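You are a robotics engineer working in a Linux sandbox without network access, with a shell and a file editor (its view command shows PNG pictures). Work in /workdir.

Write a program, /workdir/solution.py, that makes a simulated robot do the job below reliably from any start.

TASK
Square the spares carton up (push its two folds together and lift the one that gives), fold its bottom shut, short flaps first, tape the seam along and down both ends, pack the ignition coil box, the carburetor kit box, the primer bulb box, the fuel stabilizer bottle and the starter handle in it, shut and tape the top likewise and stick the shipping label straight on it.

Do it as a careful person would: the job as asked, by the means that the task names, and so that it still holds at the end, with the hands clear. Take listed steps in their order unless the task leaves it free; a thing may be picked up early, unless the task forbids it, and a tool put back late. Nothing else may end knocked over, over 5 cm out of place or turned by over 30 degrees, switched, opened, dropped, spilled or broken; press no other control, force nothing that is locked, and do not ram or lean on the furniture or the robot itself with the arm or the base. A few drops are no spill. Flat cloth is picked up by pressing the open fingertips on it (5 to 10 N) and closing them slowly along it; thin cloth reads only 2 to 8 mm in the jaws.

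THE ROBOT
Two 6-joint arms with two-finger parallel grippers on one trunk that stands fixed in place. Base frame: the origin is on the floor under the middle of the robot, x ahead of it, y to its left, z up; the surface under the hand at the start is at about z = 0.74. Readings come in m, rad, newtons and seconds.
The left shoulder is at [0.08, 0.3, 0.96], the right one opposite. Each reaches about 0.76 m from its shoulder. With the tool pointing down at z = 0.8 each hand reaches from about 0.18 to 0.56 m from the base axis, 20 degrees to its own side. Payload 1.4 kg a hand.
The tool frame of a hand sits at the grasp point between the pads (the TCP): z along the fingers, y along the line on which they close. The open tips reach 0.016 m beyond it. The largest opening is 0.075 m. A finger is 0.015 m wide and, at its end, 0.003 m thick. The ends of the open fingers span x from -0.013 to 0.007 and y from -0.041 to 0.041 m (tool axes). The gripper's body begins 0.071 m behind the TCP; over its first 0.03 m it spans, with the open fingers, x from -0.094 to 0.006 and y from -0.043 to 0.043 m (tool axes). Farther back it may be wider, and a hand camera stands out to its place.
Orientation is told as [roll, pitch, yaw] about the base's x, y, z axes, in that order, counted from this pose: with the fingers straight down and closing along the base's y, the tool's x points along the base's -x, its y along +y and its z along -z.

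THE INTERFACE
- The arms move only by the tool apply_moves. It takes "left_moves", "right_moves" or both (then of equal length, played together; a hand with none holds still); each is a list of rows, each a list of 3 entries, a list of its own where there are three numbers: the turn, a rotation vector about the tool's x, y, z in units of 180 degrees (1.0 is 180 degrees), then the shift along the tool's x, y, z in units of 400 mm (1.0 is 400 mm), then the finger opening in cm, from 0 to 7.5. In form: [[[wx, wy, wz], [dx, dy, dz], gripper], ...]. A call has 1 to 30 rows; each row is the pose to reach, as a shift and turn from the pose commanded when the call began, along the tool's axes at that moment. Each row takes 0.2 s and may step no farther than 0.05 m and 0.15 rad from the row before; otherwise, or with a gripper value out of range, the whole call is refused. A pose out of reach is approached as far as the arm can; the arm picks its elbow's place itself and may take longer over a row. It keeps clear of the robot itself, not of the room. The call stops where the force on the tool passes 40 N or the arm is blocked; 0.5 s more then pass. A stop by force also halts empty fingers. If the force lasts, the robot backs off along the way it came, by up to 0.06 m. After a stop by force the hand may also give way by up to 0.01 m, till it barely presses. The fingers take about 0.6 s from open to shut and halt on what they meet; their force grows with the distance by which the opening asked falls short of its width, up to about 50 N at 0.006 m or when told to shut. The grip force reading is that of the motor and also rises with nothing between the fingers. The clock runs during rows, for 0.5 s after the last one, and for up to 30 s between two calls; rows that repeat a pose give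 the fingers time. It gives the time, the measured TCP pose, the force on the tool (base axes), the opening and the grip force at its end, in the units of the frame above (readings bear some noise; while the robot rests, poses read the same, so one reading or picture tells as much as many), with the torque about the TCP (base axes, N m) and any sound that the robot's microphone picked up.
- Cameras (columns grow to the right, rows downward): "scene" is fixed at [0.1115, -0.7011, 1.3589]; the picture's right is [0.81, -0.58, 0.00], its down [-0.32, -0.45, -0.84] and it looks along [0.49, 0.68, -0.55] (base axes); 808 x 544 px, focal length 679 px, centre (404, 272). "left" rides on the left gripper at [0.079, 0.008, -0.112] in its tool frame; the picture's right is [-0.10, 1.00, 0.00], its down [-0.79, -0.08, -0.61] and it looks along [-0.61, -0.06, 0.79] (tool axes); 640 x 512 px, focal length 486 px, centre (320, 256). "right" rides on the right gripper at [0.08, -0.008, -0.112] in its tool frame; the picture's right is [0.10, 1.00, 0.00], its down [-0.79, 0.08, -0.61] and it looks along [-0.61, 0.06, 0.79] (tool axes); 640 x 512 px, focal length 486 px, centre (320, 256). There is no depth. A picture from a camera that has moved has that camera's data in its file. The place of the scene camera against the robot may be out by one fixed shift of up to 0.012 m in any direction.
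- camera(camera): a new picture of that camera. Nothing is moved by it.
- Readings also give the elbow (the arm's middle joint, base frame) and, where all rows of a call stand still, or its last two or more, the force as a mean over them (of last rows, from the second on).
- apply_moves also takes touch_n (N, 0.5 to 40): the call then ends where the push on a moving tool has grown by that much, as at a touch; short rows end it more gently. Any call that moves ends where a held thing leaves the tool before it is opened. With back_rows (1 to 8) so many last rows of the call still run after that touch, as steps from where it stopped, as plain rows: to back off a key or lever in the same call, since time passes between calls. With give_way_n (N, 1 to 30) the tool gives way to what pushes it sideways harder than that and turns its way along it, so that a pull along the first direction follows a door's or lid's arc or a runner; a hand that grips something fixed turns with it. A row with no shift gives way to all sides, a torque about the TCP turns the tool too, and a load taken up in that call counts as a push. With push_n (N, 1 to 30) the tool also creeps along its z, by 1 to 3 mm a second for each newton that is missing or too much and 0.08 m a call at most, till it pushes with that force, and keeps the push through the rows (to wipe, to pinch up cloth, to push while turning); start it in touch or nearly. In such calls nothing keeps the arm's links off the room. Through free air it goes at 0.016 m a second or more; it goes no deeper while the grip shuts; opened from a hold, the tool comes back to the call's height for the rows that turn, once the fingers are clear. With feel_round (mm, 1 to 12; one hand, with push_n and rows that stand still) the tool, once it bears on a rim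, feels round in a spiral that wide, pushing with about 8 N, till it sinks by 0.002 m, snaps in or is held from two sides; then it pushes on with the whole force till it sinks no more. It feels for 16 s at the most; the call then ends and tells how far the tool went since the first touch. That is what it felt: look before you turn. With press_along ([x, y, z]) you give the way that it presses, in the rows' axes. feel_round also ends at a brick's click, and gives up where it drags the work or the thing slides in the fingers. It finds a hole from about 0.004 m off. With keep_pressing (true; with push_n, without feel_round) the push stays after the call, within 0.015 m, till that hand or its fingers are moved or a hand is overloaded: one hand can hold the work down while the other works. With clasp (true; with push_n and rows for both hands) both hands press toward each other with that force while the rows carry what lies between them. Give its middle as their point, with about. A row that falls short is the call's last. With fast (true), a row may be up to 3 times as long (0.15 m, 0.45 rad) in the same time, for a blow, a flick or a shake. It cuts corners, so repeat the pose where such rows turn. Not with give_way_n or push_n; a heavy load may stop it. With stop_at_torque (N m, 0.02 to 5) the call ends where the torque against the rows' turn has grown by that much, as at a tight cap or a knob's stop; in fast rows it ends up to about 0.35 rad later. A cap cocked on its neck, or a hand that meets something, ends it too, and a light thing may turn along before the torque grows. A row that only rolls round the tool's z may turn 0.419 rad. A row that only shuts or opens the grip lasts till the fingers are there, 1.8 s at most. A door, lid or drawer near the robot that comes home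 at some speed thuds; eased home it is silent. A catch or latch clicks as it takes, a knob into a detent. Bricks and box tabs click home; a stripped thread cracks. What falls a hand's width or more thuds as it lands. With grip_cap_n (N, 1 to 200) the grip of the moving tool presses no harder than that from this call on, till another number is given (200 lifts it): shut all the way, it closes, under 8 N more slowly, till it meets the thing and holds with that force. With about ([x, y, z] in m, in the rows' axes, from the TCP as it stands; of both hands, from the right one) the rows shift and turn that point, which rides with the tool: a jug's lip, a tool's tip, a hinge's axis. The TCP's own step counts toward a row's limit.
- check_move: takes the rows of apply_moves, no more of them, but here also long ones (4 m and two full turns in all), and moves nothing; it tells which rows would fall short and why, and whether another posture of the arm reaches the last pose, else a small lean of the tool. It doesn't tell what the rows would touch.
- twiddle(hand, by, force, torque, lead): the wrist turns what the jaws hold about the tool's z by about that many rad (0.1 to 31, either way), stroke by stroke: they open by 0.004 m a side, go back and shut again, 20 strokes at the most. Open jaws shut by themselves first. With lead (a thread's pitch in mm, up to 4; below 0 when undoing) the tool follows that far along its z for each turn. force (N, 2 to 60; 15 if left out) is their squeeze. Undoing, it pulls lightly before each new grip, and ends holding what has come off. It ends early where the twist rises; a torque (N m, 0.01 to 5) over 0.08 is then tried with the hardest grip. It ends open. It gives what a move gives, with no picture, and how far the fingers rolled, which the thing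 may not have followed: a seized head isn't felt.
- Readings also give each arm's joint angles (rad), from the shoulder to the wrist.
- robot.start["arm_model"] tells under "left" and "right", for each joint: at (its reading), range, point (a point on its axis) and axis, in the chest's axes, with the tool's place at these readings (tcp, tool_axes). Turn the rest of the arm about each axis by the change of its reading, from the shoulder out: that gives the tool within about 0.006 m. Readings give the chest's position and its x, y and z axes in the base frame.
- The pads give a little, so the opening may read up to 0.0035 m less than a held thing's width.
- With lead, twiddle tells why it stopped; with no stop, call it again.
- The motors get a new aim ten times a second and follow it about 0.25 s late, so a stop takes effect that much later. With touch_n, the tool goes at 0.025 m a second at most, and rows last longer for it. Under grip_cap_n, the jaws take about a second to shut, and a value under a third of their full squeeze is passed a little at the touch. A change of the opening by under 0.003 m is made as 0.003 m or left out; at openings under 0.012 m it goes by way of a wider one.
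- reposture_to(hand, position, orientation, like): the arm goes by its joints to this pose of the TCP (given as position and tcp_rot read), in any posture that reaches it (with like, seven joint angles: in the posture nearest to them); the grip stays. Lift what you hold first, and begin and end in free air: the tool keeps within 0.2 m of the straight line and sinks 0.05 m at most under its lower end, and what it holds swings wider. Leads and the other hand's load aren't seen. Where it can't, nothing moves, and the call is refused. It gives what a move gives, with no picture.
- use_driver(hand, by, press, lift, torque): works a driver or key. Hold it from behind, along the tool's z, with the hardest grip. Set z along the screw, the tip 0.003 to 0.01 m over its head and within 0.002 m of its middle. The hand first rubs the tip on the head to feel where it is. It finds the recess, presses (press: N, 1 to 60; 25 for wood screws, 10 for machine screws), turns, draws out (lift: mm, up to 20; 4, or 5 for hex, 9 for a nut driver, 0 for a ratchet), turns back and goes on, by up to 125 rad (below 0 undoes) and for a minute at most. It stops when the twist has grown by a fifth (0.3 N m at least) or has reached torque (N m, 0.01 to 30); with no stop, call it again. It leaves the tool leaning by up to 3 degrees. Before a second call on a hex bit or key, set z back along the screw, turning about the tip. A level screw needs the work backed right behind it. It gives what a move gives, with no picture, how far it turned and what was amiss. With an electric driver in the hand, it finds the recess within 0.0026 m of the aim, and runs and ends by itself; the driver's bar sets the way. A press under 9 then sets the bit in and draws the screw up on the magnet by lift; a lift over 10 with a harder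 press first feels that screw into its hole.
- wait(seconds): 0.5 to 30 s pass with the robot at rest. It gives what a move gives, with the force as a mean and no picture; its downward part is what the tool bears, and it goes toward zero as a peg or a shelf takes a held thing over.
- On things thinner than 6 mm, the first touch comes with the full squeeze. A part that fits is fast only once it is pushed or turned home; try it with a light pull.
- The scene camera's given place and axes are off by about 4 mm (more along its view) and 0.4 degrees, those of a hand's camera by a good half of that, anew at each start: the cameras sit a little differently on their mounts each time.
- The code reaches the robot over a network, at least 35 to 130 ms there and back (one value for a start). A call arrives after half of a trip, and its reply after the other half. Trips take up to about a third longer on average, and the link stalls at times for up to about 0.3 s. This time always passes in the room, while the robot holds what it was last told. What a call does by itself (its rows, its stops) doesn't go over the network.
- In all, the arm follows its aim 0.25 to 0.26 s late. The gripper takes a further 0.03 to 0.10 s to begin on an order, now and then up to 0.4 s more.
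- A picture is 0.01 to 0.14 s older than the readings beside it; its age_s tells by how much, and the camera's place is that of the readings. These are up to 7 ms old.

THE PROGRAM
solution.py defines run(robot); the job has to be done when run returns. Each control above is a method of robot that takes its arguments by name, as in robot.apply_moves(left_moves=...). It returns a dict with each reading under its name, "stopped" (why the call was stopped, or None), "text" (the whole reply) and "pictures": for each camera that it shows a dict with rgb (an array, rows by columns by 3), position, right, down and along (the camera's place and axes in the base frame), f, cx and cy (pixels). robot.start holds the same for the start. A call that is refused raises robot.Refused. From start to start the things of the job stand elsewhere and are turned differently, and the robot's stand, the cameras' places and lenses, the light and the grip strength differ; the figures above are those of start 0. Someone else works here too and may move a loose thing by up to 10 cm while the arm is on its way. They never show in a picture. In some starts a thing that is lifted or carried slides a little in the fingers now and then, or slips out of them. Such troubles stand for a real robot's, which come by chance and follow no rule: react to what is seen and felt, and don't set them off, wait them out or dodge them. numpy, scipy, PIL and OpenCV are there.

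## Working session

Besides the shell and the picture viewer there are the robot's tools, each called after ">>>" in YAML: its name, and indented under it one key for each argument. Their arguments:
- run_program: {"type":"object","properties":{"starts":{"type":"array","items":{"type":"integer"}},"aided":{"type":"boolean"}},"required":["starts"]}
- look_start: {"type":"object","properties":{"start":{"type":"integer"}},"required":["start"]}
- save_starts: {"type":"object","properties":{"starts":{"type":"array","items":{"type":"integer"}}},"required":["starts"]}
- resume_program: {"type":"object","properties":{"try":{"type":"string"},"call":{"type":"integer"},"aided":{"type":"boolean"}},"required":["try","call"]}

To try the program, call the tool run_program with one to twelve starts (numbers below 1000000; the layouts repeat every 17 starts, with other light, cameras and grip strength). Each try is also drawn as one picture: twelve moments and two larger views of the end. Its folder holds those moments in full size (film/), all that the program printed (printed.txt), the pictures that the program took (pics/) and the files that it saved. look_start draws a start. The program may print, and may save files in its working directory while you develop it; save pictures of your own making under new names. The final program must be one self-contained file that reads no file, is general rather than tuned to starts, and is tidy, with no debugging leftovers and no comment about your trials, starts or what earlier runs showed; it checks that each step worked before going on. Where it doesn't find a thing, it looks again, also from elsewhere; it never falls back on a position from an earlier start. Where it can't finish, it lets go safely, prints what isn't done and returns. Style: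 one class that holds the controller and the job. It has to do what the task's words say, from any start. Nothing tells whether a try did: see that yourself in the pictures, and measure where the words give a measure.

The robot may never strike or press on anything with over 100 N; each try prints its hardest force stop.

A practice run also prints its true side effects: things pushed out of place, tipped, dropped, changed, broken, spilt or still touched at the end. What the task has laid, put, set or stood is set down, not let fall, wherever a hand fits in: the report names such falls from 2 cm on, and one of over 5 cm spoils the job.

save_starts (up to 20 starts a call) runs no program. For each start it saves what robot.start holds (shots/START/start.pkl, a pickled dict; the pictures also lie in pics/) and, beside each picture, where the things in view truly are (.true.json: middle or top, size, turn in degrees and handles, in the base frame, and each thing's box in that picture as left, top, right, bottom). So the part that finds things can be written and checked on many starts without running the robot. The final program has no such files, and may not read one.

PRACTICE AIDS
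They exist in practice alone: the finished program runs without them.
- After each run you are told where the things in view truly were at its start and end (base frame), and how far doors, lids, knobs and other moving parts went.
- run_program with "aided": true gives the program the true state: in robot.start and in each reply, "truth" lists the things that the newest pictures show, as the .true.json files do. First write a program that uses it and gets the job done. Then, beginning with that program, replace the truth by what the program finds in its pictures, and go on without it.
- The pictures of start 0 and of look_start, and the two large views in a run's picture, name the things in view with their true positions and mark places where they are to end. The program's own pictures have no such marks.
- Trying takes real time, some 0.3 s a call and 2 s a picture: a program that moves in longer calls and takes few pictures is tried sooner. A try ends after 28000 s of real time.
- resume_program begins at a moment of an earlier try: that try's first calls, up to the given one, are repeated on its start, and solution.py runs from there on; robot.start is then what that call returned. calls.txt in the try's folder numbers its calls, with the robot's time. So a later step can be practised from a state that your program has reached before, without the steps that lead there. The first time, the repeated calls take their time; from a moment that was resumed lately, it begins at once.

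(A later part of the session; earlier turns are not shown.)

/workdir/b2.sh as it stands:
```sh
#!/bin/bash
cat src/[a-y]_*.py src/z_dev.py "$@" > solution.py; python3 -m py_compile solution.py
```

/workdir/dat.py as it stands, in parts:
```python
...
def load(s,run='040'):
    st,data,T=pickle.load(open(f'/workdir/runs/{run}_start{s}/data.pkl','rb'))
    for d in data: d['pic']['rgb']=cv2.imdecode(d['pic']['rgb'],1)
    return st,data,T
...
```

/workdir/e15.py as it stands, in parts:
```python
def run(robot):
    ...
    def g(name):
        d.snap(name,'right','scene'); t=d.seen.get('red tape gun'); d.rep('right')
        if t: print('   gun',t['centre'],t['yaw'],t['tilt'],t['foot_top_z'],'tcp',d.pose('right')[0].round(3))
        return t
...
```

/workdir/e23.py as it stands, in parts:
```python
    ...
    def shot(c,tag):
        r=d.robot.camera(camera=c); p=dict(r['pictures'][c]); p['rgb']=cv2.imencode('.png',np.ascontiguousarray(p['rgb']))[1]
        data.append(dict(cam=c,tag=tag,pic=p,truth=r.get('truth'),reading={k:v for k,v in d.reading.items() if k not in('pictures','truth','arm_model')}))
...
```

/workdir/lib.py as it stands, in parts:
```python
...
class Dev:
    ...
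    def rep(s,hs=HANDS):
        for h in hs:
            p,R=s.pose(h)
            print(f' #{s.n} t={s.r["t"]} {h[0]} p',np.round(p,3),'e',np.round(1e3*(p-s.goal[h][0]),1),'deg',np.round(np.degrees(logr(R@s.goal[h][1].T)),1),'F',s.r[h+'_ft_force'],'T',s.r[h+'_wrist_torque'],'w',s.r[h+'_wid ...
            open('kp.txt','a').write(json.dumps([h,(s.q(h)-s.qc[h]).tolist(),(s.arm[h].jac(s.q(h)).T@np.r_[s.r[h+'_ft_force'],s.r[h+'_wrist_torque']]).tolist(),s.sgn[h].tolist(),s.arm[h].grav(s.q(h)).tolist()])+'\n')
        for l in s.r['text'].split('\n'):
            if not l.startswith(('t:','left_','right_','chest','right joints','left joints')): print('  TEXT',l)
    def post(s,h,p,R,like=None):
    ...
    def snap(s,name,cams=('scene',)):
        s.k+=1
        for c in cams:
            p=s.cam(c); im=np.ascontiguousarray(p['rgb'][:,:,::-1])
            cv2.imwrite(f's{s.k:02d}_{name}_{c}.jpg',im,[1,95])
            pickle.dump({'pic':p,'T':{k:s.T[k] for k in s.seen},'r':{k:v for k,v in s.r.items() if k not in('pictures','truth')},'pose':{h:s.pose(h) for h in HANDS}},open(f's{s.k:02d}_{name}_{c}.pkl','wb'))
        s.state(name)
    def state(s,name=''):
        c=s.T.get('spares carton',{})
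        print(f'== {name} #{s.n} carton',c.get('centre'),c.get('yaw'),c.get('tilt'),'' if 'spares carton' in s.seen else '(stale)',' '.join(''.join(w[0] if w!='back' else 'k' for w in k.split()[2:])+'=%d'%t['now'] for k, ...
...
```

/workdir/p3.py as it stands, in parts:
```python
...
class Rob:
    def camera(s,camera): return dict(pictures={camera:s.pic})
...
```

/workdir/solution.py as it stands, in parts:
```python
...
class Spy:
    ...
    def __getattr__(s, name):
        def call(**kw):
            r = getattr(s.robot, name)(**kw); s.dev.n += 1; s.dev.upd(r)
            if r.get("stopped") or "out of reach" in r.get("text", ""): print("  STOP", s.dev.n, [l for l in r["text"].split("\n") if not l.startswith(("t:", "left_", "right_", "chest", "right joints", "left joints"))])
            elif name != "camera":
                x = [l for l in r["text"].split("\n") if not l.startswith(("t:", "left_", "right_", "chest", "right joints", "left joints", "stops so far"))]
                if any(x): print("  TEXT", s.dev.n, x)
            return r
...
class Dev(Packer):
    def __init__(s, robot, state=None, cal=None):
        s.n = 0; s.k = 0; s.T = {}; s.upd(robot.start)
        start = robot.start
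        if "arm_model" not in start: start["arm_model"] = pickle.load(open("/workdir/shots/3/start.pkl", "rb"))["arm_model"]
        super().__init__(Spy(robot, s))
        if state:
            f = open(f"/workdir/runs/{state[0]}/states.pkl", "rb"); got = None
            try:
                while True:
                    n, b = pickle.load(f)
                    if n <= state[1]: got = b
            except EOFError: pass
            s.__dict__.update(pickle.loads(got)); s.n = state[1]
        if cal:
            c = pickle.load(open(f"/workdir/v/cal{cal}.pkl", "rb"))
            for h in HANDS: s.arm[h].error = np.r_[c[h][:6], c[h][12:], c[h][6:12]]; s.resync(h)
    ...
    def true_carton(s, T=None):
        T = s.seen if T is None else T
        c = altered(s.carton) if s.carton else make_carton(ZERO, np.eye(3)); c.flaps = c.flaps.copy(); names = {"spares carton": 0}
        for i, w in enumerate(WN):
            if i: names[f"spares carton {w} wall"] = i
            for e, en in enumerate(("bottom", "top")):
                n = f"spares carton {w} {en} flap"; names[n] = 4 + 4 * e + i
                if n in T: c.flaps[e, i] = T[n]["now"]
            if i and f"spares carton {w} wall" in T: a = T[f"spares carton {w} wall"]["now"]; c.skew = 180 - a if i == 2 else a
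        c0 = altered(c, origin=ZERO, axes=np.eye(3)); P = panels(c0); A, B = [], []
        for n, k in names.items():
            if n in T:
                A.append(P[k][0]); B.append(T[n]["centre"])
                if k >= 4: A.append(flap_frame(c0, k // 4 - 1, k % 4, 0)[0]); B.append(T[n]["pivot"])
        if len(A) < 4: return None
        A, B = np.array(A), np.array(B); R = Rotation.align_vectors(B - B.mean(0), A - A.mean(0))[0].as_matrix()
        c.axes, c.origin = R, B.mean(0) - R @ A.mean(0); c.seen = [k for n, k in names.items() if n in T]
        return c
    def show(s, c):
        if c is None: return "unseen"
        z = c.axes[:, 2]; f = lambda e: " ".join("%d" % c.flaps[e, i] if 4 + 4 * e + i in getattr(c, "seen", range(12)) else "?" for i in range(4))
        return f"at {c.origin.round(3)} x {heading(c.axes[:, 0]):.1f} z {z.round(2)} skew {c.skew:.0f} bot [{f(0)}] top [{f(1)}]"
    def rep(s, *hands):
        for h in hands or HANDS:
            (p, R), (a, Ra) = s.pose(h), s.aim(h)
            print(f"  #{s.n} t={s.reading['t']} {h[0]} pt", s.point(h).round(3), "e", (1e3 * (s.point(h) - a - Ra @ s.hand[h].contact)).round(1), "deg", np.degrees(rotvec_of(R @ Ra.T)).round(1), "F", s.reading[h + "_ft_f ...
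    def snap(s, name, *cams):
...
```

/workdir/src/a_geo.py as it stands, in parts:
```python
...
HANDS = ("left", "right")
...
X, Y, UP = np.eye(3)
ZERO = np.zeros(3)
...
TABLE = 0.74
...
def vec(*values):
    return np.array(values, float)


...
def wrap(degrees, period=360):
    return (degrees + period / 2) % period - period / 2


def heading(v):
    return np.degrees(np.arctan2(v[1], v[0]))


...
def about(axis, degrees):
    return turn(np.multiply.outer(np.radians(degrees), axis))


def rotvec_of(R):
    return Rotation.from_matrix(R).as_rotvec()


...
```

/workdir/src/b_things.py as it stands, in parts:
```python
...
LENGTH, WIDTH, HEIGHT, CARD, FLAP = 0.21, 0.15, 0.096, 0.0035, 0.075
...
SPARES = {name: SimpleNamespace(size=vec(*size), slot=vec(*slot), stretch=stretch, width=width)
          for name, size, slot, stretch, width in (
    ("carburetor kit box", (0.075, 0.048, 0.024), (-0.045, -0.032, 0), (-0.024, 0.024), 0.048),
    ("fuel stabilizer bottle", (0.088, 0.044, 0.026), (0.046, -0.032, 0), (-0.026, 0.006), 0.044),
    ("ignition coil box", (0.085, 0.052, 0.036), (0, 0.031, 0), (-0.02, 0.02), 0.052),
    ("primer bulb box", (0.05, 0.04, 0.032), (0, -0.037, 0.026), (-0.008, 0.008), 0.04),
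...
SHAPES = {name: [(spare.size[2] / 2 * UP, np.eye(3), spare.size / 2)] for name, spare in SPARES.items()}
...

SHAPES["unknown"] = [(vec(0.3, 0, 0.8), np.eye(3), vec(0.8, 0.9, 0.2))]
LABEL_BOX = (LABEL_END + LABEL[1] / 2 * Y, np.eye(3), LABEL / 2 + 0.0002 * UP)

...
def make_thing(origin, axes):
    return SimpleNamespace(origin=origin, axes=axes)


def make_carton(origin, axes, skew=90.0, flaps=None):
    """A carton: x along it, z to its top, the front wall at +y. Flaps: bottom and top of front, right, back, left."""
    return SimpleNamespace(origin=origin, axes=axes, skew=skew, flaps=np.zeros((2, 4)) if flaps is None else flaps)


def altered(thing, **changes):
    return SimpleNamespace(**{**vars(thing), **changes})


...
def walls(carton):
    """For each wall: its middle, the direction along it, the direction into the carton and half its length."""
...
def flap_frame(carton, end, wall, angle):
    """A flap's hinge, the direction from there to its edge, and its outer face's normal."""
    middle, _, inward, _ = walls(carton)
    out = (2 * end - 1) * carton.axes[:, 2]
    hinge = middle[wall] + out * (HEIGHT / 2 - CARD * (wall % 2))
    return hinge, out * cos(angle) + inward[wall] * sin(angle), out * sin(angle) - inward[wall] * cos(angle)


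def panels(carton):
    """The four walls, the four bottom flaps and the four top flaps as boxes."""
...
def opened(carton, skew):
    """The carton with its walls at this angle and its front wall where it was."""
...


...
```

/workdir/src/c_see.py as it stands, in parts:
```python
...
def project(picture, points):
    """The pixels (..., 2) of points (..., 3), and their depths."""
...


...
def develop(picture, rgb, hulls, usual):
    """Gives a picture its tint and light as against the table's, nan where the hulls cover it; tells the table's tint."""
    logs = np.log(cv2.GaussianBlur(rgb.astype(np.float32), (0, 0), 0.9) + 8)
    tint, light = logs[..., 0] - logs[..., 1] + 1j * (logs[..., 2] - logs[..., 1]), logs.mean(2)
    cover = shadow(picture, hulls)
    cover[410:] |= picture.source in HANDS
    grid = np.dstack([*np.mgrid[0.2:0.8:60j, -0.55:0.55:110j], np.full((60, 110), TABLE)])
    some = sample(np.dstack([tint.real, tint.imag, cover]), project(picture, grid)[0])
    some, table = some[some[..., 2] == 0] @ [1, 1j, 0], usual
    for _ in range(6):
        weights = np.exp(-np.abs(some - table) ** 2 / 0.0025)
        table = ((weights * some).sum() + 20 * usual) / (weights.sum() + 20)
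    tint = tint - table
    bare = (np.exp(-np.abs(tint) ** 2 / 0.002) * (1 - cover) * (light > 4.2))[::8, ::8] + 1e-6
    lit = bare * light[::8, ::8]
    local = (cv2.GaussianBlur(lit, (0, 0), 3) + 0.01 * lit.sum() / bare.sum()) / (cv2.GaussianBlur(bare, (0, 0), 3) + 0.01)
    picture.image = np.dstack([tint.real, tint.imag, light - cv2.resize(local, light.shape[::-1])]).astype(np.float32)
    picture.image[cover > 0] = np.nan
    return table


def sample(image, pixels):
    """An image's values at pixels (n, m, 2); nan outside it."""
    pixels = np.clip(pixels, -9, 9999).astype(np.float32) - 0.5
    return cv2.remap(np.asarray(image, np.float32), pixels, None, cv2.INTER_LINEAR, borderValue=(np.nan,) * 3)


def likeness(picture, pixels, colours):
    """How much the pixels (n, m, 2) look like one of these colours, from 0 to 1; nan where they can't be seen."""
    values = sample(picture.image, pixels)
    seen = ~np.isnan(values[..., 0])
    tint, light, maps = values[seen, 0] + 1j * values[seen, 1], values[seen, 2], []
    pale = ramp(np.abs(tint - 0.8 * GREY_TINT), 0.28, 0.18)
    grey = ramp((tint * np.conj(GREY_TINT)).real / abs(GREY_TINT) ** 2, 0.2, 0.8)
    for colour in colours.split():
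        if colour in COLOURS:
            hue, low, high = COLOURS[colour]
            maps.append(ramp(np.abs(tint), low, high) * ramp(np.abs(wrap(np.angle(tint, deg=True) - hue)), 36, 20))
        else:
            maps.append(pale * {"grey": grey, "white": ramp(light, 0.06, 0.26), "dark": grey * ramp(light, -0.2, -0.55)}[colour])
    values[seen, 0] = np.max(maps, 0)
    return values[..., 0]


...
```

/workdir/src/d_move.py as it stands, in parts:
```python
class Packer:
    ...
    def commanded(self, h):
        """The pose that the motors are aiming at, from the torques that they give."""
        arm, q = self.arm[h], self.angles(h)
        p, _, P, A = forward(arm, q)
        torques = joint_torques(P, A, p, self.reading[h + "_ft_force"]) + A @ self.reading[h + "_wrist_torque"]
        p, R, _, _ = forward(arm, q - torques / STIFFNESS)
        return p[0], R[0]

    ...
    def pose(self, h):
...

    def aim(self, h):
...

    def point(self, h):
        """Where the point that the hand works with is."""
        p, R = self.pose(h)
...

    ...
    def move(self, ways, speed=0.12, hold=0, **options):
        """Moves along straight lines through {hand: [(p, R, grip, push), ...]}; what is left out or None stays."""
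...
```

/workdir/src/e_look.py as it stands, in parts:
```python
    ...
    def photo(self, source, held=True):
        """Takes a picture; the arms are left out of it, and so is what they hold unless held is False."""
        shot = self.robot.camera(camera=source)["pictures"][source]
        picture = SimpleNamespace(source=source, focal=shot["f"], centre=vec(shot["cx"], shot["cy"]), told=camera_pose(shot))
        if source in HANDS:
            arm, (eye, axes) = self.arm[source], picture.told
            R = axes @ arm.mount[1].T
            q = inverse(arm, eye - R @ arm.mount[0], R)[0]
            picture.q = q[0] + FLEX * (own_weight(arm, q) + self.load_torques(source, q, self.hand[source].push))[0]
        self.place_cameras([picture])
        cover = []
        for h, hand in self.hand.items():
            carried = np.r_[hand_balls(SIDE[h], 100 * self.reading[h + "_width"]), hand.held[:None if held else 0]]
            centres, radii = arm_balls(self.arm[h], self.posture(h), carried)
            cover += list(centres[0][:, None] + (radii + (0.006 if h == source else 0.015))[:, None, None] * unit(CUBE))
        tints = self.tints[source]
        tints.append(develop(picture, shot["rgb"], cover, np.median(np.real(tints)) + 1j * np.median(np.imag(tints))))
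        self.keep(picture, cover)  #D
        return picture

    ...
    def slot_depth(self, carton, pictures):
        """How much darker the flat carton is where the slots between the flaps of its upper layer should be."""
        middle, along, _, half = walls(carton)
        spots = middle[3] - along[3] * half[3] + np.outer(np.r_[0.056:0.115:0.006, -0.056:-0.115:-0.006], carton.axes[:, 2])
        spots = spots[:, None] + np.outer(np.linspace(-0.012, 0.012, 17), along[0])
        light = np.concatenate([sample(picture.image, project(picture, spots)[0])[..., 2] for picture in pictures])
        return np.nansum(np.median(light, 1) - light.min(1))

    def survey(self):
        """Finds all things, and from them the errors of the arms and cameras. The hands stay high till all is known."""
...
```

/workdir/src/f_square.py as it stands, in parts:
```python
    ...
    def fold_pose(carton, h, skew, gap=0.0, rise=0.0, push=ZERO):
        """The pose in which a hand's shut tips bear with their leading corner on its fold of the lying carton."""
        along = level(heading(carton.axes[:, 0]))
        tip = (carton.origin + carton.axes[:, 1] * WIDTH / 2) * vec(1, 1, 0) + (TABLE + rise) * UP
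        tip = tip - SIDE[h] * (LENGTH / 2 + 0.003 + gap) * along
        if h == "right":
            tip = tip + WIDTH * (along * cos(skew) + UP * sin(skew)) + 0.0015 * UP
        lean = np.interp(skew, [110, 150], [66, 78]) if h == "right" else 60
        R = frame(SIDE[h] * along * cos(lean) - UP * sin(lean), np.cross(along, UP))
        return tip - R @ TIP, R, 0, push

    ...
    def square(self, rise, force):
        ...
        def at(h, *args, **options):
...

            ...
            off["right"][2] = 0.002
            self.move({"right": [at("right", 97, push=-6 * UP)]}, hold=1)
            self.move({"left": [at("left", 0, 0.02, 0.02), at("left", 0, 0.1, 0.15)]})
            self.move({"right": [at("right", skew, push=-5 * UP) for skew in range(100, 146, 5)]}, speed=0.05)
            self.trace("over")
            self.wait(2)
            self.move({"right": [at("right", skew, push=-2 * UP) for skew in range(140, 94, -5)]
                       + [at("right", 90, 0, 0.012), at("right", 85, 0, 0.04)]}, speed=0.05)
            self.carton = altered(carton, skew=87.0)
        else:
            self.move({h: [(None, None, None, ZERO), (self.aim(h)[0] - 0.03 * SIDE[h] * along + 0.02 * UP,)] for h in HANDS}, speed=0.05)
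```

```bash
cd /workdir; cat src/i_pack.py; cat fake.py fk.py p3.py p4.py lay.py dat.py
```

```text
    # ------------------------------------------------------------ packing

    def slot(self, name):
        """A spare's pose in the carton."""
        axes = about(UP, heading(self.seam(90)[1]))
        return make_thing(self.carton.origin - (HEIGHT / 2 - 1.5 * CARD) * UP + axes @ SPARES[name].slot, axes)

    def plan_move(self, name, thing, goal, rise, leans=(0,)):
        """How the left hand takes a spare from one pose to another: its grip in the spare's axes, and how it lands."""
        spare, tip = SPARES[name], np.diag([1.0, -1.0, -1.0])
        way, end, tilt, ahead, lean, pitch = np.array(list(product(
            (0, 180), (0, 180), (-40, -30, -20, -15, -10, -5, 0, 10, 20, 30, 40), np.unique(np.linspace(*spare.stretch, 5)),
            leans, (0, 7, -7)))).T
        G = about(UP, way) @ about(Y, -tilt) @ tip
        g = np.outer(ahead, X) + max(0.005, spare.size[2] - 0.019) * UP - G @ TIP
        A = goal.axes @ about(X, lean) @ about(Y, pitch) @ about(UP, end)
        o = goal.origin + np.outer(np.abs(A[:, 2, :2]) @ spare.size[:2] / 2, UP)
        boxes, table = self.obstacles(name)[1:], FURNITURE[:1]
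        take, put = (thing.origin + g @ thing.axes.T, thing.axes @ G), (o + np.einsum("nij,nj->ni", A, g), A @ G)
        stages = [(p + up * UP, R, boxes, table) for (p, R), ups in ((put, (0, rise / 3, rise)), (take, (0, 0.06))) for up in ups]
        costs = 8 * abs(ahead - np.mean(spare.stretch)) + abs(lean) / 100 + abs(tilt) / 300 + abs(pitch) / 50
        k, worth = self.best("left", stages, costs, 100 * spare.width + 0.5)
        print("   move plan", name, None if k is None else (way[k], end[k], tilt[k], ahead[k], lean[k], pitch[k]), worth)
        return SimpleNamespace(name=name, worth=worth, rise=rise, grip=k is not None and (g[k], G[k]),
                               goal=k is not None and make_thing(o[k], A[k]))

    def plan_stowing(self, name, thing):
        across, height = SPARES[name].slot[1:]
        return self.plan_move(name, thing, self.slot(name), HEIGHT + 0.03 - height, np.sign(across) * vec(0, 5, 10, 14))

    def plan_staging(self, name):
        """A move to a free place on the table that is handy for the left hand and out of the carton's way."""
        thing, boxes = self.things[name], self.obstacles(name)[1:]
        spots = [make_thing(COLUMN + TABLE * UP + reach * level(bearing), about(UP, bearing + twist))
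                 for reach, bearing, twist in product((0.3, 0.36, 0.42), range(-10, 50, 10), (0, 40, -40))]
        spots = [spot for spot in spots if box_distance(spot.origin, boxes).min() > 0.07 and self.out_of_the_way(spot)]
        for spot in sorted(spots, key=lambda spot: norm(spot.origin - thing.origin))[:20]:
            plan = self.plan_move(name, thing, spot, 0.05)
            if plan.worth > 0.1:
                return plan
        return None

    def out_of_the_way(self, thing):
        return thing.origin[1] - self.place[1] > 0.27

    def take_spare(self, plan):
        hand, thing, spare = self.hand["left"], self.things[plan.name], SPARES[plan.name]
        p, R = thing.origin + thing.axes @ plan.grip[0], thing.axes @ plan.grip[1]
        self.travel("left", p + 0.06 * UP, R, min(7.5, 100 * spare.width + 2.2))
        self.move({"left": [(p + 0.022 * UP,)]}, speed=0.08)
        self.settle("left", within=0.002)
        self.move({"left": [(p,)]}, speed=0.04)
        self.nudge("left", grip=0, hold=5, grip_cap_n=SPARE_SQUEEZE)
        print("   grip", self.reading["left_width"], self.reading["left_grasp_force"])
        del self.things[plan.name]
        hand.held, hand.weight = spare_balls(plan.name, *plan.grip), 0.7
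        hand.middle = (spare.size[2] / 2 * UP - plan.grip[0]) @ plan.grip[1]
        ok = self.nudge("left", 0.05 * UP, speed=0.06); print("   weight", self.felt("left").round(1)); return ok

    def put_spare(self, plan):
        goal = plan.goal
        p, R = goal.origin + goal.axes @ plan.grip[0], goal.axes @ plan.grip[1]
        self.travel("left", p + plan.rise * UP, R)
        self.settle("left", within=0.002)
        self.move({"left": [(p + 0.02 * UP,)]}, speed=0.08)
        self.settle("left", within=0.002)
        self.move({"left": [(p, R, None, -1.0 * UP)]}, speed=0.03, hold=1)
        self.trace("put", "left")
        self.let_go("left", 100 * SPARES[plan.name].width + 0.9)
        self.move({"left": [(p + 0.03 * UP,)]}, speed=0.05)
        self.move({"left": [(p + plan.rise * UP,)]})
        self.things[plan.name] = make_thing(goal.origin - np.abs(goal.axes[2, :2]) @ SPARES[plan.name].size[:2] / 2 * UP,
                                            about(UP, heading(goal.axes[:, 0])))

    def pack(self):
        self.park("right")
        for name in SPARES:
            for _ in range(3):
                plan = self.plan_stowing(name, self.things[name])
                direct = plan.worth > 0
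                plan = plan if direct else self.plan_staging(name)
                self.take_spare(plan)
                self.put_spare(plan)
                self.trace("packed", "left"); print("     slot", self.things[name].origin)
                if direct:
                    break
            self.see_carton()

    # ------------------------------------------------------------ the label

    def take_label(self):
        feeder = self.things["label feeder"]
        inward = feeder.axes[:, 1]
        grid = list(product((28, 35, 42), (1, -1)))
        R = np.array([frame(inward * cos(tilt) - UP * sin(tilt), flip * np.cross(UP, inward)) for tilt, flip in grid])
        p = feeder.origin + feeder.axes @ LABEL_END + PINCH * inward - R @ TIP
        away = 0.09 * (0.6 * UP - 0.8 * inward)
        k, _ = self.best("right", [(p + shift, R, self.obstacles()) for shift in (ZERO, -0.035 * inward, away)],
                         np.array([tilt / 30 for tilt, _ in grid]), 3.0)
        if k is None:
            raise RuntimeError("the label is out of reach")
        self.travel("right", p[k] - 0.035 * inward, R[k], 3.0)
        self.settle("right")
        self.move({"right": [(p[k],)]}, speed=0.04)
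        self.nudge("right", grip=0, hold=4)
        self.nudge("right", away, speed=0.05)
        self.nudge("right", 0.05 * UP)
        return grid[k]

    def lay_label(self, tilt, flip):
        """Lands the label's free end, lowers it taut, and lets go while the left hand holds it down."""
        top, along = self.seam(90)
        top = top + 0.028 * np.cross(UP, along)
        R, free = frame(along * cos(tilt) - UP * sin(tilt), flip * np.cross(UP, along)), LABEL[1] - PINCH
        self.hand["right"].held = np.array([[x, -flip * 0.25 * z, z, 0.015] for x in (-0.025, 0.025) for z in (0.04, 0.07, 0.1)])

        def at(angle, rise=0.0):
            return top + LABEL[1] / 2 * along + 0.99 * free * (UP * sin(angle) - along * cos(angle)) + rise * UP - R @ TIP, R

        self.park("left")
        self.travel("right", *at(tilt + 14, 0.03))
        self.settle("right")
        self.move({"right": [at(angle) for angle in np.linspace(tilt + 14, 5, 6)]}, speed=0.04)
        self.hand["right"].held = np.zeros((0, 4))
        spots, boxes = touching(top, UP, self.turns), self.obstacles("carton")
        k, _ = self.best("left", [(spots + x * along + z * UP, self.turns, boxes, panels(self.carton), other)
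                                  for x, z, other in ((0.035, 0, self.balls("right")), (0.035, 0.03, self.balls("right")), (-0.05, 0, None))],
                         1 + self.turns[:, :, 2] @ unit(UP + 0.5 * along))
        self.travel("left", spots[k] + 0.035 * along + 0.03 * UP, self.turns[k], 0)
        self.move({"left": [(spots[k] + 0.035 * along,), (None, None, None, -6 * UP)]}, speed=0.05)
        self.nudge("right", grip=1.0, hold=2)
        self.nudge("right", -0.04 * along, speed=0.04)
        self.nudge("right", 0.05 * (UP - along))
        self.park("right")
        way = [(None, None, None, ZERO), (self.aim("left")[0] + 0.008 * UP,)]
        for i, x in enumerate(np.linspace(0.047, -0.047, 6)):
            for y in (-0.025, 0, 0.025)[::1 - 2 * (i % 2)]:
                p = spots[k] + x * along + y * np.cross(UP, along)
                way += [(p + 0.008 * UP,), (p, None, None, -2.4 * UP), (p, None, None, -4.8 * UP), (p,), (p, None, None, -2.4 * UP), (p + 0.008 * UP, None, None, ZERO)]
        self.move({"left": way}, speed=0.14)
        self.nudge("left", 0.04 * UP)
"""kinematic stand-in for the robot, to check plans offline"""
import pickle,sys,numpy as np
class Fake:
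    class Refused(Exception): pass
    def __init__(s,G,start=3,q=None,truth=None):
        s.G=G; s.start=pickle.load(open(f'/workdir/shots/{start}/start.pkl','rb')); s.r=dict(s.start); s.truth=truth
        s.arm={h:G['make_arm'](s.start['arm_model'][h],np.array(s.start['chest position']),np.array(s.start['chest axes'])) for h in G['HANDS']}
        s.cmd={h:(np.array(s.r[h+'_position']),G['Rotation'].from_euler('xyz',s.r[h+'_tcp_rot']).as_matrix()@G['DOWN']) for h in s.arm}
        for h,c in (q or {}).items(): s.put(h,*c)
        s.start=dict(s.r,truth=truth); s.rows=0
    def put(s,h,p,R):
        G=s.G; s.cmd[h]=(p,R); q,m=G['inverse'](s.arm[h],p,R)
        s.r[h+'_position']=p; s.r[h+'_tcp_rot']=G['Rotation'].from_matrix(R@G['DOWN']).as_euler('xyz'); s.r[h+'_joint angles']=np.insert(q[0],2,0)
    def apply_moves(s,**kw):
        G=s.G
        for h in s.arm:
            if h+'_moves' in kw:
                rows=kw[h+'_moves']; assert len(rows)<=30; p0,R0=s.cmd[h]; n=len(rows)
                for w,d,g in rows:
                    p,R=p0+R0@np.array(d)*.4,R0@G['turn'](np.array(w)*np.pi)
                    assert np.linalg.norm(p-s.cmd[h][0])<.05 and np.linalg.norm(G['rotvec_of'](R.T@s.cmd[h][1]))<.15
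                    s.put(h,p,R)
        return s.wait(.2*n+.5)
    def wait(s,seconds): s.r['t']=round(s.r['t']+seconds,1); return dict(s.r,stopped=None,text='',truth=s.truth)
    def camera(s,camera): return dict(pictures={camera:s.start['pictures'][camera]},truth=s.truth)
"""python fk.py START : runs solution.py on the kinematic stand-in"""
import sys,runpy,time,os,fake,lay
os.chdir('/workdir'); st=int(sys.argv[1]); T=list(lay.truth(st).values()); os.makedirs('tmp/f',exist_ok=True); os.chdir('tmp/f')
G=runpy.run_path('/workdir/solution.py'); t=time.time()
try: G['run'](fake.Fake(G,st,truth=T))
finally: print(open('log.txt').read()[-int(sys.argv[2]) if len(sys.argv)>2 else -6000:]); print('cpu',round(time.time()-t,1))
"""offline perception harness"""
import glob,sys,time
from dat import *
exec(''.join(open(f).read() for f in sorted(glob.glob('/workdir/src/[a-e]_*.py'))))
np.set_printoptions(precision=3,suppress=True,linewidth=200)
class Rob:
    def camera(s,camera): return dict(pictures={camera:s.pic})
def setup(s):
    st,data,T=load(s); r=Rob(); r.start=dict(st); r.start['pictures']={}
    for h in HANDS:
        d=next(d for d in data if d['cam']==h); r.start['pictures'][h]=d['pic']
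        for k in('_position','_tcp_rot'): r.start[h+k]=d['reading'][h+k]
    P=Packer(r); pics=[]
    for d in data:
        P.reading=d['reading']; r.pic=d['pic']; p=P.photo(d['cam']); p.tag=d['tag']; p.rgb=d['pic']['rgb']; pics.append(p)
    T={n.replace('red ','').replace('spares ',''):vec(*t['centre'][:2],t['yaw']+90*('handle' in n)) for n,t in T.items() if 'yaw' in t and 'centre' in t}
    return P,pics,T
def err(p,t): return '%.1f %.1f mm %.1f deg'%(*(1e3*(p-t)[:2]),wrap(p[2]-t[2]))
def draw(p,parts,im=None):
    im=p.rgb.copy() if im is None else im
    for b,c in parts:
        for u in outline(p,b)[2]: cv2.circle(im,tuple((u*16-8).astype(int)),24,(255,0,255),-1,cv2.LINE_AA,4)
    return im
from p3 import *
Packer.keep=lambda *a:0
def judge(s,n,f): 
    f=sorted(f,key=lambda x:-x[1]); print('  ',n[:8],' | '.join(err(vec(*t.origin[:2],heading(t.axes[:,0])),T.get(n,ZERO))+' %.2f %d'%(sh,t.seen) for t,sh in f[:3]))
Packer.judge=judge
for s in map(int,sys.argv[1:]):
    P,pics,T=setup(s); print('START',s); t=time.time()
    P.carton=P.seek('carton',flat_carton(.3,0,0),pics[:9],.7)[0]
    use=[p for p in pics if p.tag in('scene','survey')]+[p for p in pics if p.tag=='cal'][::4]
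    P.calibrate(use,(.05,.04)+FAR); cs=[shifted(P.carton,(0,0,a)) for a in(0,180)]; d=[P.slot_depth(c,use) for c in cs]; P.carton=cs[np.argmax(d)]; P.calibrate(use,NEAR)
    print('  slot',np.round(d,1),err(vec(*walls(P.carton)[0][0][:2],heading(P.carton.axes[:,0])),T['carton']),'%.1fs'%(time.time()-t))
    for n in list(LOOKS)[::-1]: P.things[n]=P.find(n,[make_thing(vec(.3,0,TABLE),np.eye(3))],use,.7)[0]
    print('%.1fs'%(time.time()-t))
import json,glob,cv2,numpy as np
def truth(s):
    T={}
    for f in glob.glob(f'shots/{s}/pics/*.true.json'):
        j=json.load(open(f)); j=j if isinstance(j,list) else j.get('things',j)
        for t in j: T[t['name']]=t
    return T
if __name__=='__main__':
  ims=[]
  for s in range(17):
    T=truth(s); im=np.full((300,400,3),255,'u1'); f=lambda p:(int(200-p[1]*300),int(280-p[0]*300))
    def rect(c,sz,yaw,col,off=(0,0)):
        a=np.radians(yaw); R=np.array([[np.cos(a),-np.sin(a)],[np.sin(a),np.cos(a)]])
        P=[f(np.array(c[:2])+R@(np.array([x*sz[0]/2,y*sz[1]/2])+off)) for x,y in((1,1),(1,-1),(-1,-1),(-1,1))]; cv2.polylines(im,[np.array(P)],True,col,1,cv2.LINE_AA)
    rect((.05,0),(.22,.86),0,(150,150,150))
    for y in(.3,-.3): cv2.circle(im,f((.06,y)),int(.53*300),(220,220,220))
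    cv2.circle(im,f((.41,-.02)),int(.13*300),(200,200,255))
    for n,t in T.items():
        if n=='spares carton': rect(t['centre'],(.36,.247),t['yaw'],(0,120,200),(.075,0)); rect(t['centre'],(.21,.096),t['yaw'],(0,120,200))
        elif 'carton' in n or 'size' not in t: continue
        elif 'gun' in n: rect(t['centre'],(.31,.12),t['yaw'],(0,0,255))
        else: rect(t['centre'],t['size'],t['yaw'],{'i':(255,0,0),'c':(0,160,0),'p':(0,140,255),'f':(0,0,200)}.get(n[0],(0,0,0)))
    c=json.load(open(glob.glob(f'shots/{s}/pics/*scene.json')[0]))
    cv2.putText(im,f"{s} cam {np.round(c['position'],2)}",(3,14),0,.45,(0,0,0)); ims.append(im)
  ims+=[ims[0]*0]*3; cv2.imwrite('v/a.png',np.vstack([np.hstack(ims[i:i+5]) for i in range(0,20,5)]))
import pickle,cv2,numpy as np,glob
def load(s,run='040'):
    st,data,T=pickle.load(open(f'/workdir/runs/{run}_start{s}/data.pkl','rb'))
    for d in data: d['pic']['rgb']=cv2.imdecode(d['pic']['rgb'],1)
    return st,data,T
def sheet(ims,cols,w,out='/workdir/v/a.png',names=None):
    h=int(w*.8); ims=[cv2.resize(np.ascontiguousarray(i[:,:,::-1]),(w,h),interpolation=cv2.INTER_AREA) for i in ims]
    for i,n in zip(ims,names or []): cv2.putText(i,str(n),(2,12),0,.45,(0,255,255))
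    ims+=[ims[0]*0]*(-len(ims)%cols); cv2.imwrite(out,np.vstack([np.hstack(ims[i:i+cols]) for i in range(0,len(ims),cols)]))
```

```bash
cd /workdir; python3 - <<'E'
import re
def sub(f,a,b,n=1):
    s=open(f).read(); assert a in s,(f,a); open(f,'w').write(s.replace(a,b) if n==0 else s.replace(a,b,n))
f='src/c_see.py'
sub(f,'''    some = sample(np.dstack([tint.real, tint.imag, cover]), project(picture, grid)[0])
    some, table = some[some[..., 2] == 0] @ [1, 1j, 0], usual''','''    some = sample(np.dstack([tint.real, tint.imag, 1 - cover]), project(picture, grid)[0])
    some, table = some[some[..., 2] > 0.99] @ [1, 1j, 0], usual''')
sub(f,'''    picture.image = np.dstack([tint.real, tint.imag, light - cv2.resize(local, light.shape[::-1])]).astype(np.float32)
    picture.image[cover > 0] = np.nan
''','''    layers = np.dstack([tint.real, tint.imag, light - cv2.resize(local, light.shape[::-1]), 2 - 4.0 * cover])
    picture.image = np.clip(128.5 + 80 * layers, 0, 255).astype(np.uint8)
''')
sub(f,'''    """An image's values at pixels (n, m, 2); nan outside it."""
    pixels = np.clip(pixels, -9, 9999).astype(np.float32) - 0.5
    return cv2.remap(np.asarray(image, np.float32), pixels, None, cv2.INTER_LINEAR, borderValue=(np.nan,) * 3)
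''','''    """An image's values at pixels (n, m, 2); 0 outside it."""
    return cv2.remap(image, np.clip(pixels, -9, 9999).astype(np.float32) - 0.5, None, cv2.INTER_LINEAR)


def tones(picture, pixels):
    """Which of the pixels (n, m, 2) can be seen, and the tint and light of those."""
    values = sample(picture.image, pixels)
    seen = values[..., 3] == 255
    red, blue, light, _ = (values[seen].T - np.float32(128)) / 80
    return seen, red + 1j * blue, light
''')
sub(f,'''    values = sample(picture.image, pixels)
    seen = ~np.isnan(values[..., 0])
    tint, light, maps = values[seen, 0] + 1j * values[seen, 1], values[seen, 2], []
''','''    (seen, tint, light), values, maps = tones(picture, pixels), np.full(pixels.shape[:2], np.nan, np.float32), []
''')
sub(f,'''    values[seen, 0] = np.max(maps, 0)
    return values[..., 0]''','''    values[seen] = np.max(maps, 0)
    return values''')
sub(f,'"""Gives a picture its tint and light as against the table\'s, nan where the hulls cover it; tells the table\'s tint."""','"""Gives a picture its tint and light as against the table\'s, but not where the hulls cover it; tells the table\'s tint."""')
f='src/e_look.py'
sub(f,'''        light = np.concatenate([sample(picture.image, project(picture, spots)[0])[..., 2] for picture in pictures])
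        return np.nansum(np.median(light, 1) - light.min(1))''','''        values = np.concatenate([sample(picture.image, project(picture, spots)[0]) for picture in pictures])
        light = values[values[..., 3].min(1) == 255, :, 2]
        return np.sum(np.median(light, 1) - light.min(1))''')
sub(f,"self.keep(picture, cover)  #D","self.keep(picture, shot, cover)  #D")
f='src/f_square.py'
sub(f,"tip = (carton.origin + carton.axes[:, 1] * WIDTH / 2) * vec(1, 1, 0) + (TABLE + rise) * UP","tip = walls(carton)[0][0] * vec(1, 1, 0) + (TABLE + rise) * UP")
sub(f,"self.carton = altered(carton, skew=87.0)","self.carton = opened(carton, 87.0)")
E
cat > src/z_dev.py <<'E'


import pickle, os, time as _time, traceback
np.set_printoptions(precision=4, suppress=True, linewidth=220)
_LOG = open("log.txt", "w") if os.getcwd() != "/workdir" else __import__("sys").stdout
_print = print
def print(*a): _LOG.write(" ".join(str(x) for x in a) + "\n"); _LOG.flush()
WN = ["front", "right", "back", "left"]
class Spy:
    def __init__(s, robot, dev): s.robot, s.dev, s.start, s.Refused = robot, dev, robot.start, robot.Refused
    def __getattr__(s, name):
        def call(**kw):
            r = getattr(s.robot, name)(**kw); s.dev.n += 1; s.dev.upd(r)
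            x = [l for l in r.get("text", "").split("\n") if l and not l.startswith(("t:", "left_", "right_", "chest", "right joints", "left joints", "stops so far"))]
            if r.get("stopped") or "out of reach" in r.get("text", ""): print("  STOP", s.dev.n, x)
            elif name != "camera" and x: print("  TEXT", s.dev.n, x)
            return r
        return call
def true_pose(t, n): return vec(*t["centre"][:2], t["yaw"] + 90 * ("handle" in n))
class Dev(Packer):
    def __init__(s, robot, state=None):
        s.n = 0; s.k = 0; s.T = {}; s.seen = {}; s.upd(robot.start); s._fake = getattr(robot, "rows", None) == 0
        start = robot.start
        if state:
            first = pickle.load(open(f"/workdir/runs/{state[0]}/pics.pkl", "rb"))
            robot.start = start = dict(first, **{k: v for k, v in start.items() if k != "pictures"})
        else: pickle.dump(start, open("pics.pkl", "wb"))
        super().__init__(Spy(robot, s))
        if state:
            pickle.dump(first, open("pics.pkl", "wb"))
            f = open(f"/workdir/runs/{state[0]}/states.pkl", "rb"); got = None
            try:
                while True:
                    n, b = pickle.load(f)
                    if n <= state[1]: got = b
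            except EOFError: pass
            s.__dict__.update(pickle.loads(got)); s.n = state[1]
    def upd(s, r):
        if r.get("truth"): s.seen = {t["name"].replace("red ", ""): t for t in r["truth"]}; s.T.update(s.seen)
    def keep(s, picture, shot, cover):
        if s._fake: return
        rec = dict(n=s.n, t=s.reading["t"], png=cv2.imencode(".png", shot["rgb"], [16, 1])[1], cover=np.float32(cover), truth=s.seen,
                   **{k: v for k, v in vars(picture).items() if k != "image"})
        picture.n = s.n
        with open("pics.pkl", "ab") as f: pickle.dump(rec, f)
    def off(s, name, thing):
        if name == "carton":
            c = s.true_carton(s.T)
            if c is None: return "?"
            R = thing.axes @ c.axes.T
            return "%.0f %.0f %.0f mm %.1f deg sk %.0f/%.0f" % (*(1e3 * (thing.origin - c.origin)), np.degrees(rotvec_of(R))[2], thing.skew, c.skew)
        if name not in s.T: return "at %.3f %.3f %.0f" % (*thing.origin[:2], heading(thing.axes[:, 0]))
        t = true_pose(s.T[name], name)
        return "%.0f %.0f mm %.1f deg" % (*(1e3 * (thing.origin[:2] - t[:2])), wrap(heading(thing.axes[:, 0]) - t[2], 180 if "box" in name else 360))
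    def judge(s, name, found):
        print("   find", name[:7], f"#{s.n}", " | ".join(s.off(name, t) + " %.2f %d" % (sh, t.seen) for t, sh in sorted(found, key=lambda x: -x[1])[:2]))
    def mark(s, name):
        print("MARK", name, "call", s.n, "t", s.reading["t"], "cpu %.0f" % _time.process_time()); s.save()
    def save(s):
        b = pickle.dumps({k: v for k, v in s.__dict__.items() if k not in ("robot", "reading", "turns") and not k.startswith("_")})
        with open("states.pkl", "ab") as f: pickle.dump((s.n, b), f)
    def play(s, rows, **kw):
        s.save()
        try: return super().play(rows, **kw)
        finally: s.save()
    def true_carton(s, T=None):
        T = s.seen if T is None else T
        c = altered(s.carton) if s.carton else make_carton(ZERO, np.eye(3), 2.); c.flaps = c.flaps.copy(); names = {"spares carton": 0}
        for i, w in enumerate(WN):
            if i: names[f"spares carton {w} wall"] = i
            for e, en in enumerate(("bottom", "top")):
                n = f"spares carton {w} {en} flap"; names[n] = 4 + 4 * e + i
                if n in T: c.flaps[e, i] = T[n]["now"]
            if i and f"spares carton {w} wall" in T: a = T[f"spares carton {w} wall"]["now"]; c.skew = 180 - a if i == 2 else a
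        c0 = altered(c, origin=ZERO, axes=np.eye(3)); P = panels(c0); A, B = [], []
        for n, k in names.items():
            if n in T:
                A.append(P[k][0]); B.append(T[n]["centre"])
                if k >= 4: A.append(flap_frame(c0, k // 4 - 1, k % 4, 0)[0]); B.append(T[n]["pivot"])
        if len(A) < 4: return None
        A, B = np.array(A), np.array(B); R = Rotation.align_vectors(B - B.mean(0), A - A.mean(0))[0].as_matrix()
        c.axes, c.origin = R, B.mean(0) - R @ A.mean(0); c.known = [k for n, k in names.items() if n in T]
        return c
    def show(s, c):
        if c is None: return "unseen"
        z = c.axes[:, 2]; f = lambda e: " ".join("%d" % c.flaps[e, i] if 4 + 4 * e + i in getattr(c, "known", range(12)) else "?" for i in range(4))
        return f"at {c.origin.round(3)} x {heading(c.axes[:, 0]):.1f} z {z.round(2)} skew {c.skew:.0f} bot [{f(0)}] top [{f(1)}]"
    def rep(s, *hands):
        for h in hands or HANDS:
            (p, R), (a, Ra) = s.pose(h), s.aim(h)
            print(f"  #{s.n} t={s.reading['t']} {h[0]} pt", s.point(h).round(3), "e", (1e3 * (s.point(h) - a - Ra @ s.hand[h].contact)).round(1), "deg", np.degrees(rotvec_of(R @ Ra.T)).round(1), "F", s.reading[h + "_ft_force"], "w", s.reading[h + "_width"], s.reading[h + "_grasp_force"])
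    def snap(s, name, *cams):
        s.k += 1; T = {}
        for c in cams or ("scene",):
            p = s.robot.camera(camera=c)["pictures"][c]; T.update(s.seen)
            cv2.imwrite(f"s{s.k:02d}_{name}_{c}.jpg", np.ascontiguousarray(p["rgb"][:, :, ::-1]), [1, 90])
        c = s.true_carton(T); print("==", name, f"#{s.n}", s.show(c)); return c
    def true_things(s):
        s.things = {n: make_thing(vec(*t["centre"][:2], TABLE if n not in SPARES else t["foot_top_z"][0]), about(UP, true_pose(t, n)[2])) for n, t in s.T.items() if n in SHAPES}
    def trace(s, name, *cams):
        s.snap(name, "scene", *cams); s.rep()
    def sweep(s,works,goal):
        ok=super().sweep(works,goal)
        if s._fake:
            s.move({w.hand:[w.at(goal)] for w in works})
            for w in works: w.angle=goal
        return ok or s._fake
    def probe(s): pass
E
cat > e30.py <<'E'
def run(robot):
    d = Dev(robot)
    try:
        d.survey()
    except Exception: print(traceback.format_exc()[-600:])
    d.mark("survey")
    if d.carton: print("END carton", d.off("carton", d.carton))
    for n, t in d.things.items(): print("END", n[:7], d.off(n, t))
    import resource; print("mem", resource.getrusage(0).ru_maxrss // 1024)
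E
python3 p4.py 0 9 2>&1 | tail -22
```

```text
   tape gun -4.1 1.4 mm -0.5 deg 0.71 256 | -4.1 1.3 mm -0.4 deg 0.71 256 | 19.1 -171.8 mm 179.1 deg 0.33 199
   label fe -2.9 2.8 mm -1.3 deg 0.61 229 | -49.4 -19.4 mm 178.4 deg 0.34 237 | -8.7 10.3 mm 20.1 deg 0.21 230
   leaflet -2.9 4.5 mm 1.1 deg 0.68 237 | -3.2 4.2 mm 0.9 deg 0.68 237 | -15.2 143.4 mm 1.2 deg 0.49 195
   starter  -8.6 0.7 mm 0.7 deg 0.48 61 | -6.5 -3.5 mm 122.4 deg 0.31 61 | -2.0 7.1 mm -149.3 deg 0.24 62
   primer b -8.3 3.2 mm 0.6 deg 0.82 130 | -8.3 3.2 mm -179.4 deg 0.82 130 | -12.7 4.1 mm -97.4 deg 0.46 132
   ignition -10.5 0.6 mm 1.1 deg 0.84 76 | -10.5 0.7 mm -178.9 deg 0.82 76 | -10.3 0.6 mm -178.1 deg 0.82 76
   fuel sta -4.2 -2.4 mm -0.9 deg 0.57 168 | 15.4 -3.5 mm -179.5 deg 0.50 167 | -5.9 -1.5 mm 161.2 deg 0.35 164
   carburet -8.9 1.1 mm 0.4 deg 0.90 146 | -9.0 1.1 mm 0.7 deg 0.89 146 | -8.9 1.1 mm -179.4 deg 0.89 146
6.9s
START 9
   calibrated 13 0.99
   calibrated 13 0.99
  slot [8469.  190.] -2.4 2.3 mm -0.4 deg 1.0s
   tape gun -4.8 2.1 mm -0.6 deg 0.84 170 | -4.8 2.1 mm -0.6 deg 0.84 170 | 43.2 -72.8 mm -169.2 deg 0.19 152
   label fe -4.1 1.5 mm -1.7 deg 0.64 143 | -54.9 -8.2 mm 179.3 deg 0.47 153 | -7.3 7.5 mm 35.5 deg 0.20 155
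   leaflet 878.3 48.2 mm -88.6 deg 0.57 176 | 837.4 62.5 mm -76.1 deg 0.17 196 | 800.3 151.0 mm -82.3 deg 0.09 204
   starter  -329.4 -272.8 mm 153.2 deg 0.15 114 | -319.9 -289.4 mm 121.0 deg 0.11 153 | -320.4 -281.4 mm -130.3 deg 0.08 151
   primer b -287.5 -139.9 mm 96.0 deg 0.00 144 | -287.5 -139.9 mm 146.0 deg 0.00 154 | -295.1 -147.5 mm -154.0 deg 0.00 138
   ignition -3.0 2.4 mm -179.7 deg 0.91 98 | -3.0 2.4 mm 0.1 deg 0.90 98 | -3.0 2.2 mm 1.0 deg 0.90 98
   fuel sta -3.4 0.6 mm 13.1 deg 0.69 77 | 0.7 -9.4 mm 170.7 deg 0.62 78 | -245.4 -279.3 mm -132.0 deg 0.00 238
   carburet 0.1 1.9 mm -0.7 deg 0.89 82 | -0.0 2.0 mm -179.8 deg 0.88 82 | 0.2 1.9 mm 178.8 deg 0.84 82
6.5s
```

```bash
cd /workdir; ./b2.sh e30.py; python3 fk.py 3 1500
```

```text
   no view left [0.3319 0.4268 0.74  ]
   no view left [0.5585 0.5324 0.74  ]
   no view left [0.3554 0.2479 0.74  ]
   no view left [0.6016 0.2045 0.74  ]
   no view left [0.2721 0.0879 0.74  ]
   no view left [ 0.4489 -0.0889  0.74  ]
   no view right [ 0.3319 -0.4268  0.74  ]
   no view right [ 0.5585 -0.5324  0.74  ]
   no view right [ 0.3554 -0.2479  0.74  ]
   no view right [ 0.6016 -0.2045  0.74  ]
   no view right [ 0.2721 -0.0879  0.74  ]
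   no view right [0.4489 0.0889 0.74  ]
   no view left [0.3697 0.0279 0.7461]
   no view left [0.3697 0.0279 0.7461]
   no view left [0.3697 0.0279 0.7461]
   no view right [0.3697 0.0279 0.7461]
   no view right [0.3697 0.0279 0.7461]
   no view right [0.3697 0.0279 0.7461]
   calibrated 1 0.24
   calibrated 1 0.2
Traceback (most recent call last):
  File "/workdir/solution.py", line 1772, in run
    d.survey()
    ~~~~~~~~^^
  File "/workdir/solution.py", line 1048, in survey
    raise RuntimeError("the flat carton wasn't seen well")
RuntimeError: the flat carton wasn't seen well

MARK survey call 5 t 6.8 cpu 1
END carton 6 -17 -0 mm -63.9 deg sk 2/2
END unknown at 0.000 0.000 0
mem 156

cpu 0.8
```

```bash
cd /workdir; python3 - <<'E'
def sub(f,a,b,n=1):
    s=open(f).read(); assert a in s,(f,a); open(f,'w').write(s.replace(a,b,n))
sub('src/b_things.py','''
SHAPES["unknown"] = [(vec(0.3, 0, 0.8), np.eye(3), vec(0.8, 0.9, 0.2))]''','''SHAPES["unknown"] = [(vec(0.3, 0, 0.8), np.eye(3), vec(0.8, 0.9, 0.05)), (vec(0.7, 0, 0.8), np.eye(3), vec(0.36, 0.9, 0.2))]''')
E
cat > sub.py <<'E'
def sub(f,a,b,n=1):
    f='/workdir/src/'+f if '/' not in f and f[1]=='_' else f
    s=open(f).read(); assert a in s,(f,a); open(f,'w').write(s.replace(a,b,n))
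E
./b2.sh e30.py; python3 fk.py 3 1500
```

```text
   calibrated 19 0.86
   calibrated 19 0.86
   find tape gu #44 at 0.348 -0.218 -4 0.25 365 | at 0.397 -0.257 83 0.20 363
   find label f #44 at 0.644 0.528 -44 0.22 758 | at 0.555 0.500 -155 0.11 1012
   find leaflet #44 at 0.338 0.259 38 0.14 905 | at 0.338 0.259 38 0.13 914
   find starter #44 -3 -5 mm 1.3 deg 0.58 279 | 7 -1 mm -106.6 deg 0.37 243
   find primer  #44 -5 -8 mm 5.1 deg 0.86 272 | -0 -5 mm 82.6 deg 0.63 272
   find ignitio #44 -8 -5 mm 0.7 deg 0.88 441 | -9 10 mm 30.9 deg 0.40 432
   find fuel st #44 -4 -7 mm -0.3 deg 0.91 504 | -4 -7 mm -0.5 deg 0.89 504
   find carbure #44 -4 -6 mm -0.2 deg 1.00 144 | -4 -6 mm -0.5 deg 1.00 144
   find tape gu #71 at 0.429 -0.291 54 0.31 482 | at 0.473 -0.279 82 0.15 496
   find label f #71 at 0.532 0.489 -82 0.21 1594 | at 0.570 0.494 -172 0.19 1637
   find leaflet #71 at 0.472 0.337 10 0.26 2320 | at 0.327 0.252 36 0.09 1226
Traceback (most recent call last):
  File "/workdir/solution.py", line 1771, in run
    d.survey()
    ~~~~~~~~^^
  File "/workdir/solution.py", line 1056, in survey
    raise RuntimeError("not found: " + ", ".join(missing))
RuntimeError: not found: leaflet, label feeder, tape gun

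MARK survey call 71 t 110.4 cpu 26
END carton -2 -5 -0 mm 0.6 deg sk 2/2
END unknown at 0.000 0.000 0
END starter -3 -5 mm 1.3 deg
END primer  -5 -8 mm 5.1 deg
END ignitio -8 -5 mm 0.7 deg
END fuel st -4 -7 mm -0.3 deg
END carbure -4 -6 mm -0.2 deg
mem 192

cpu 22.3
```

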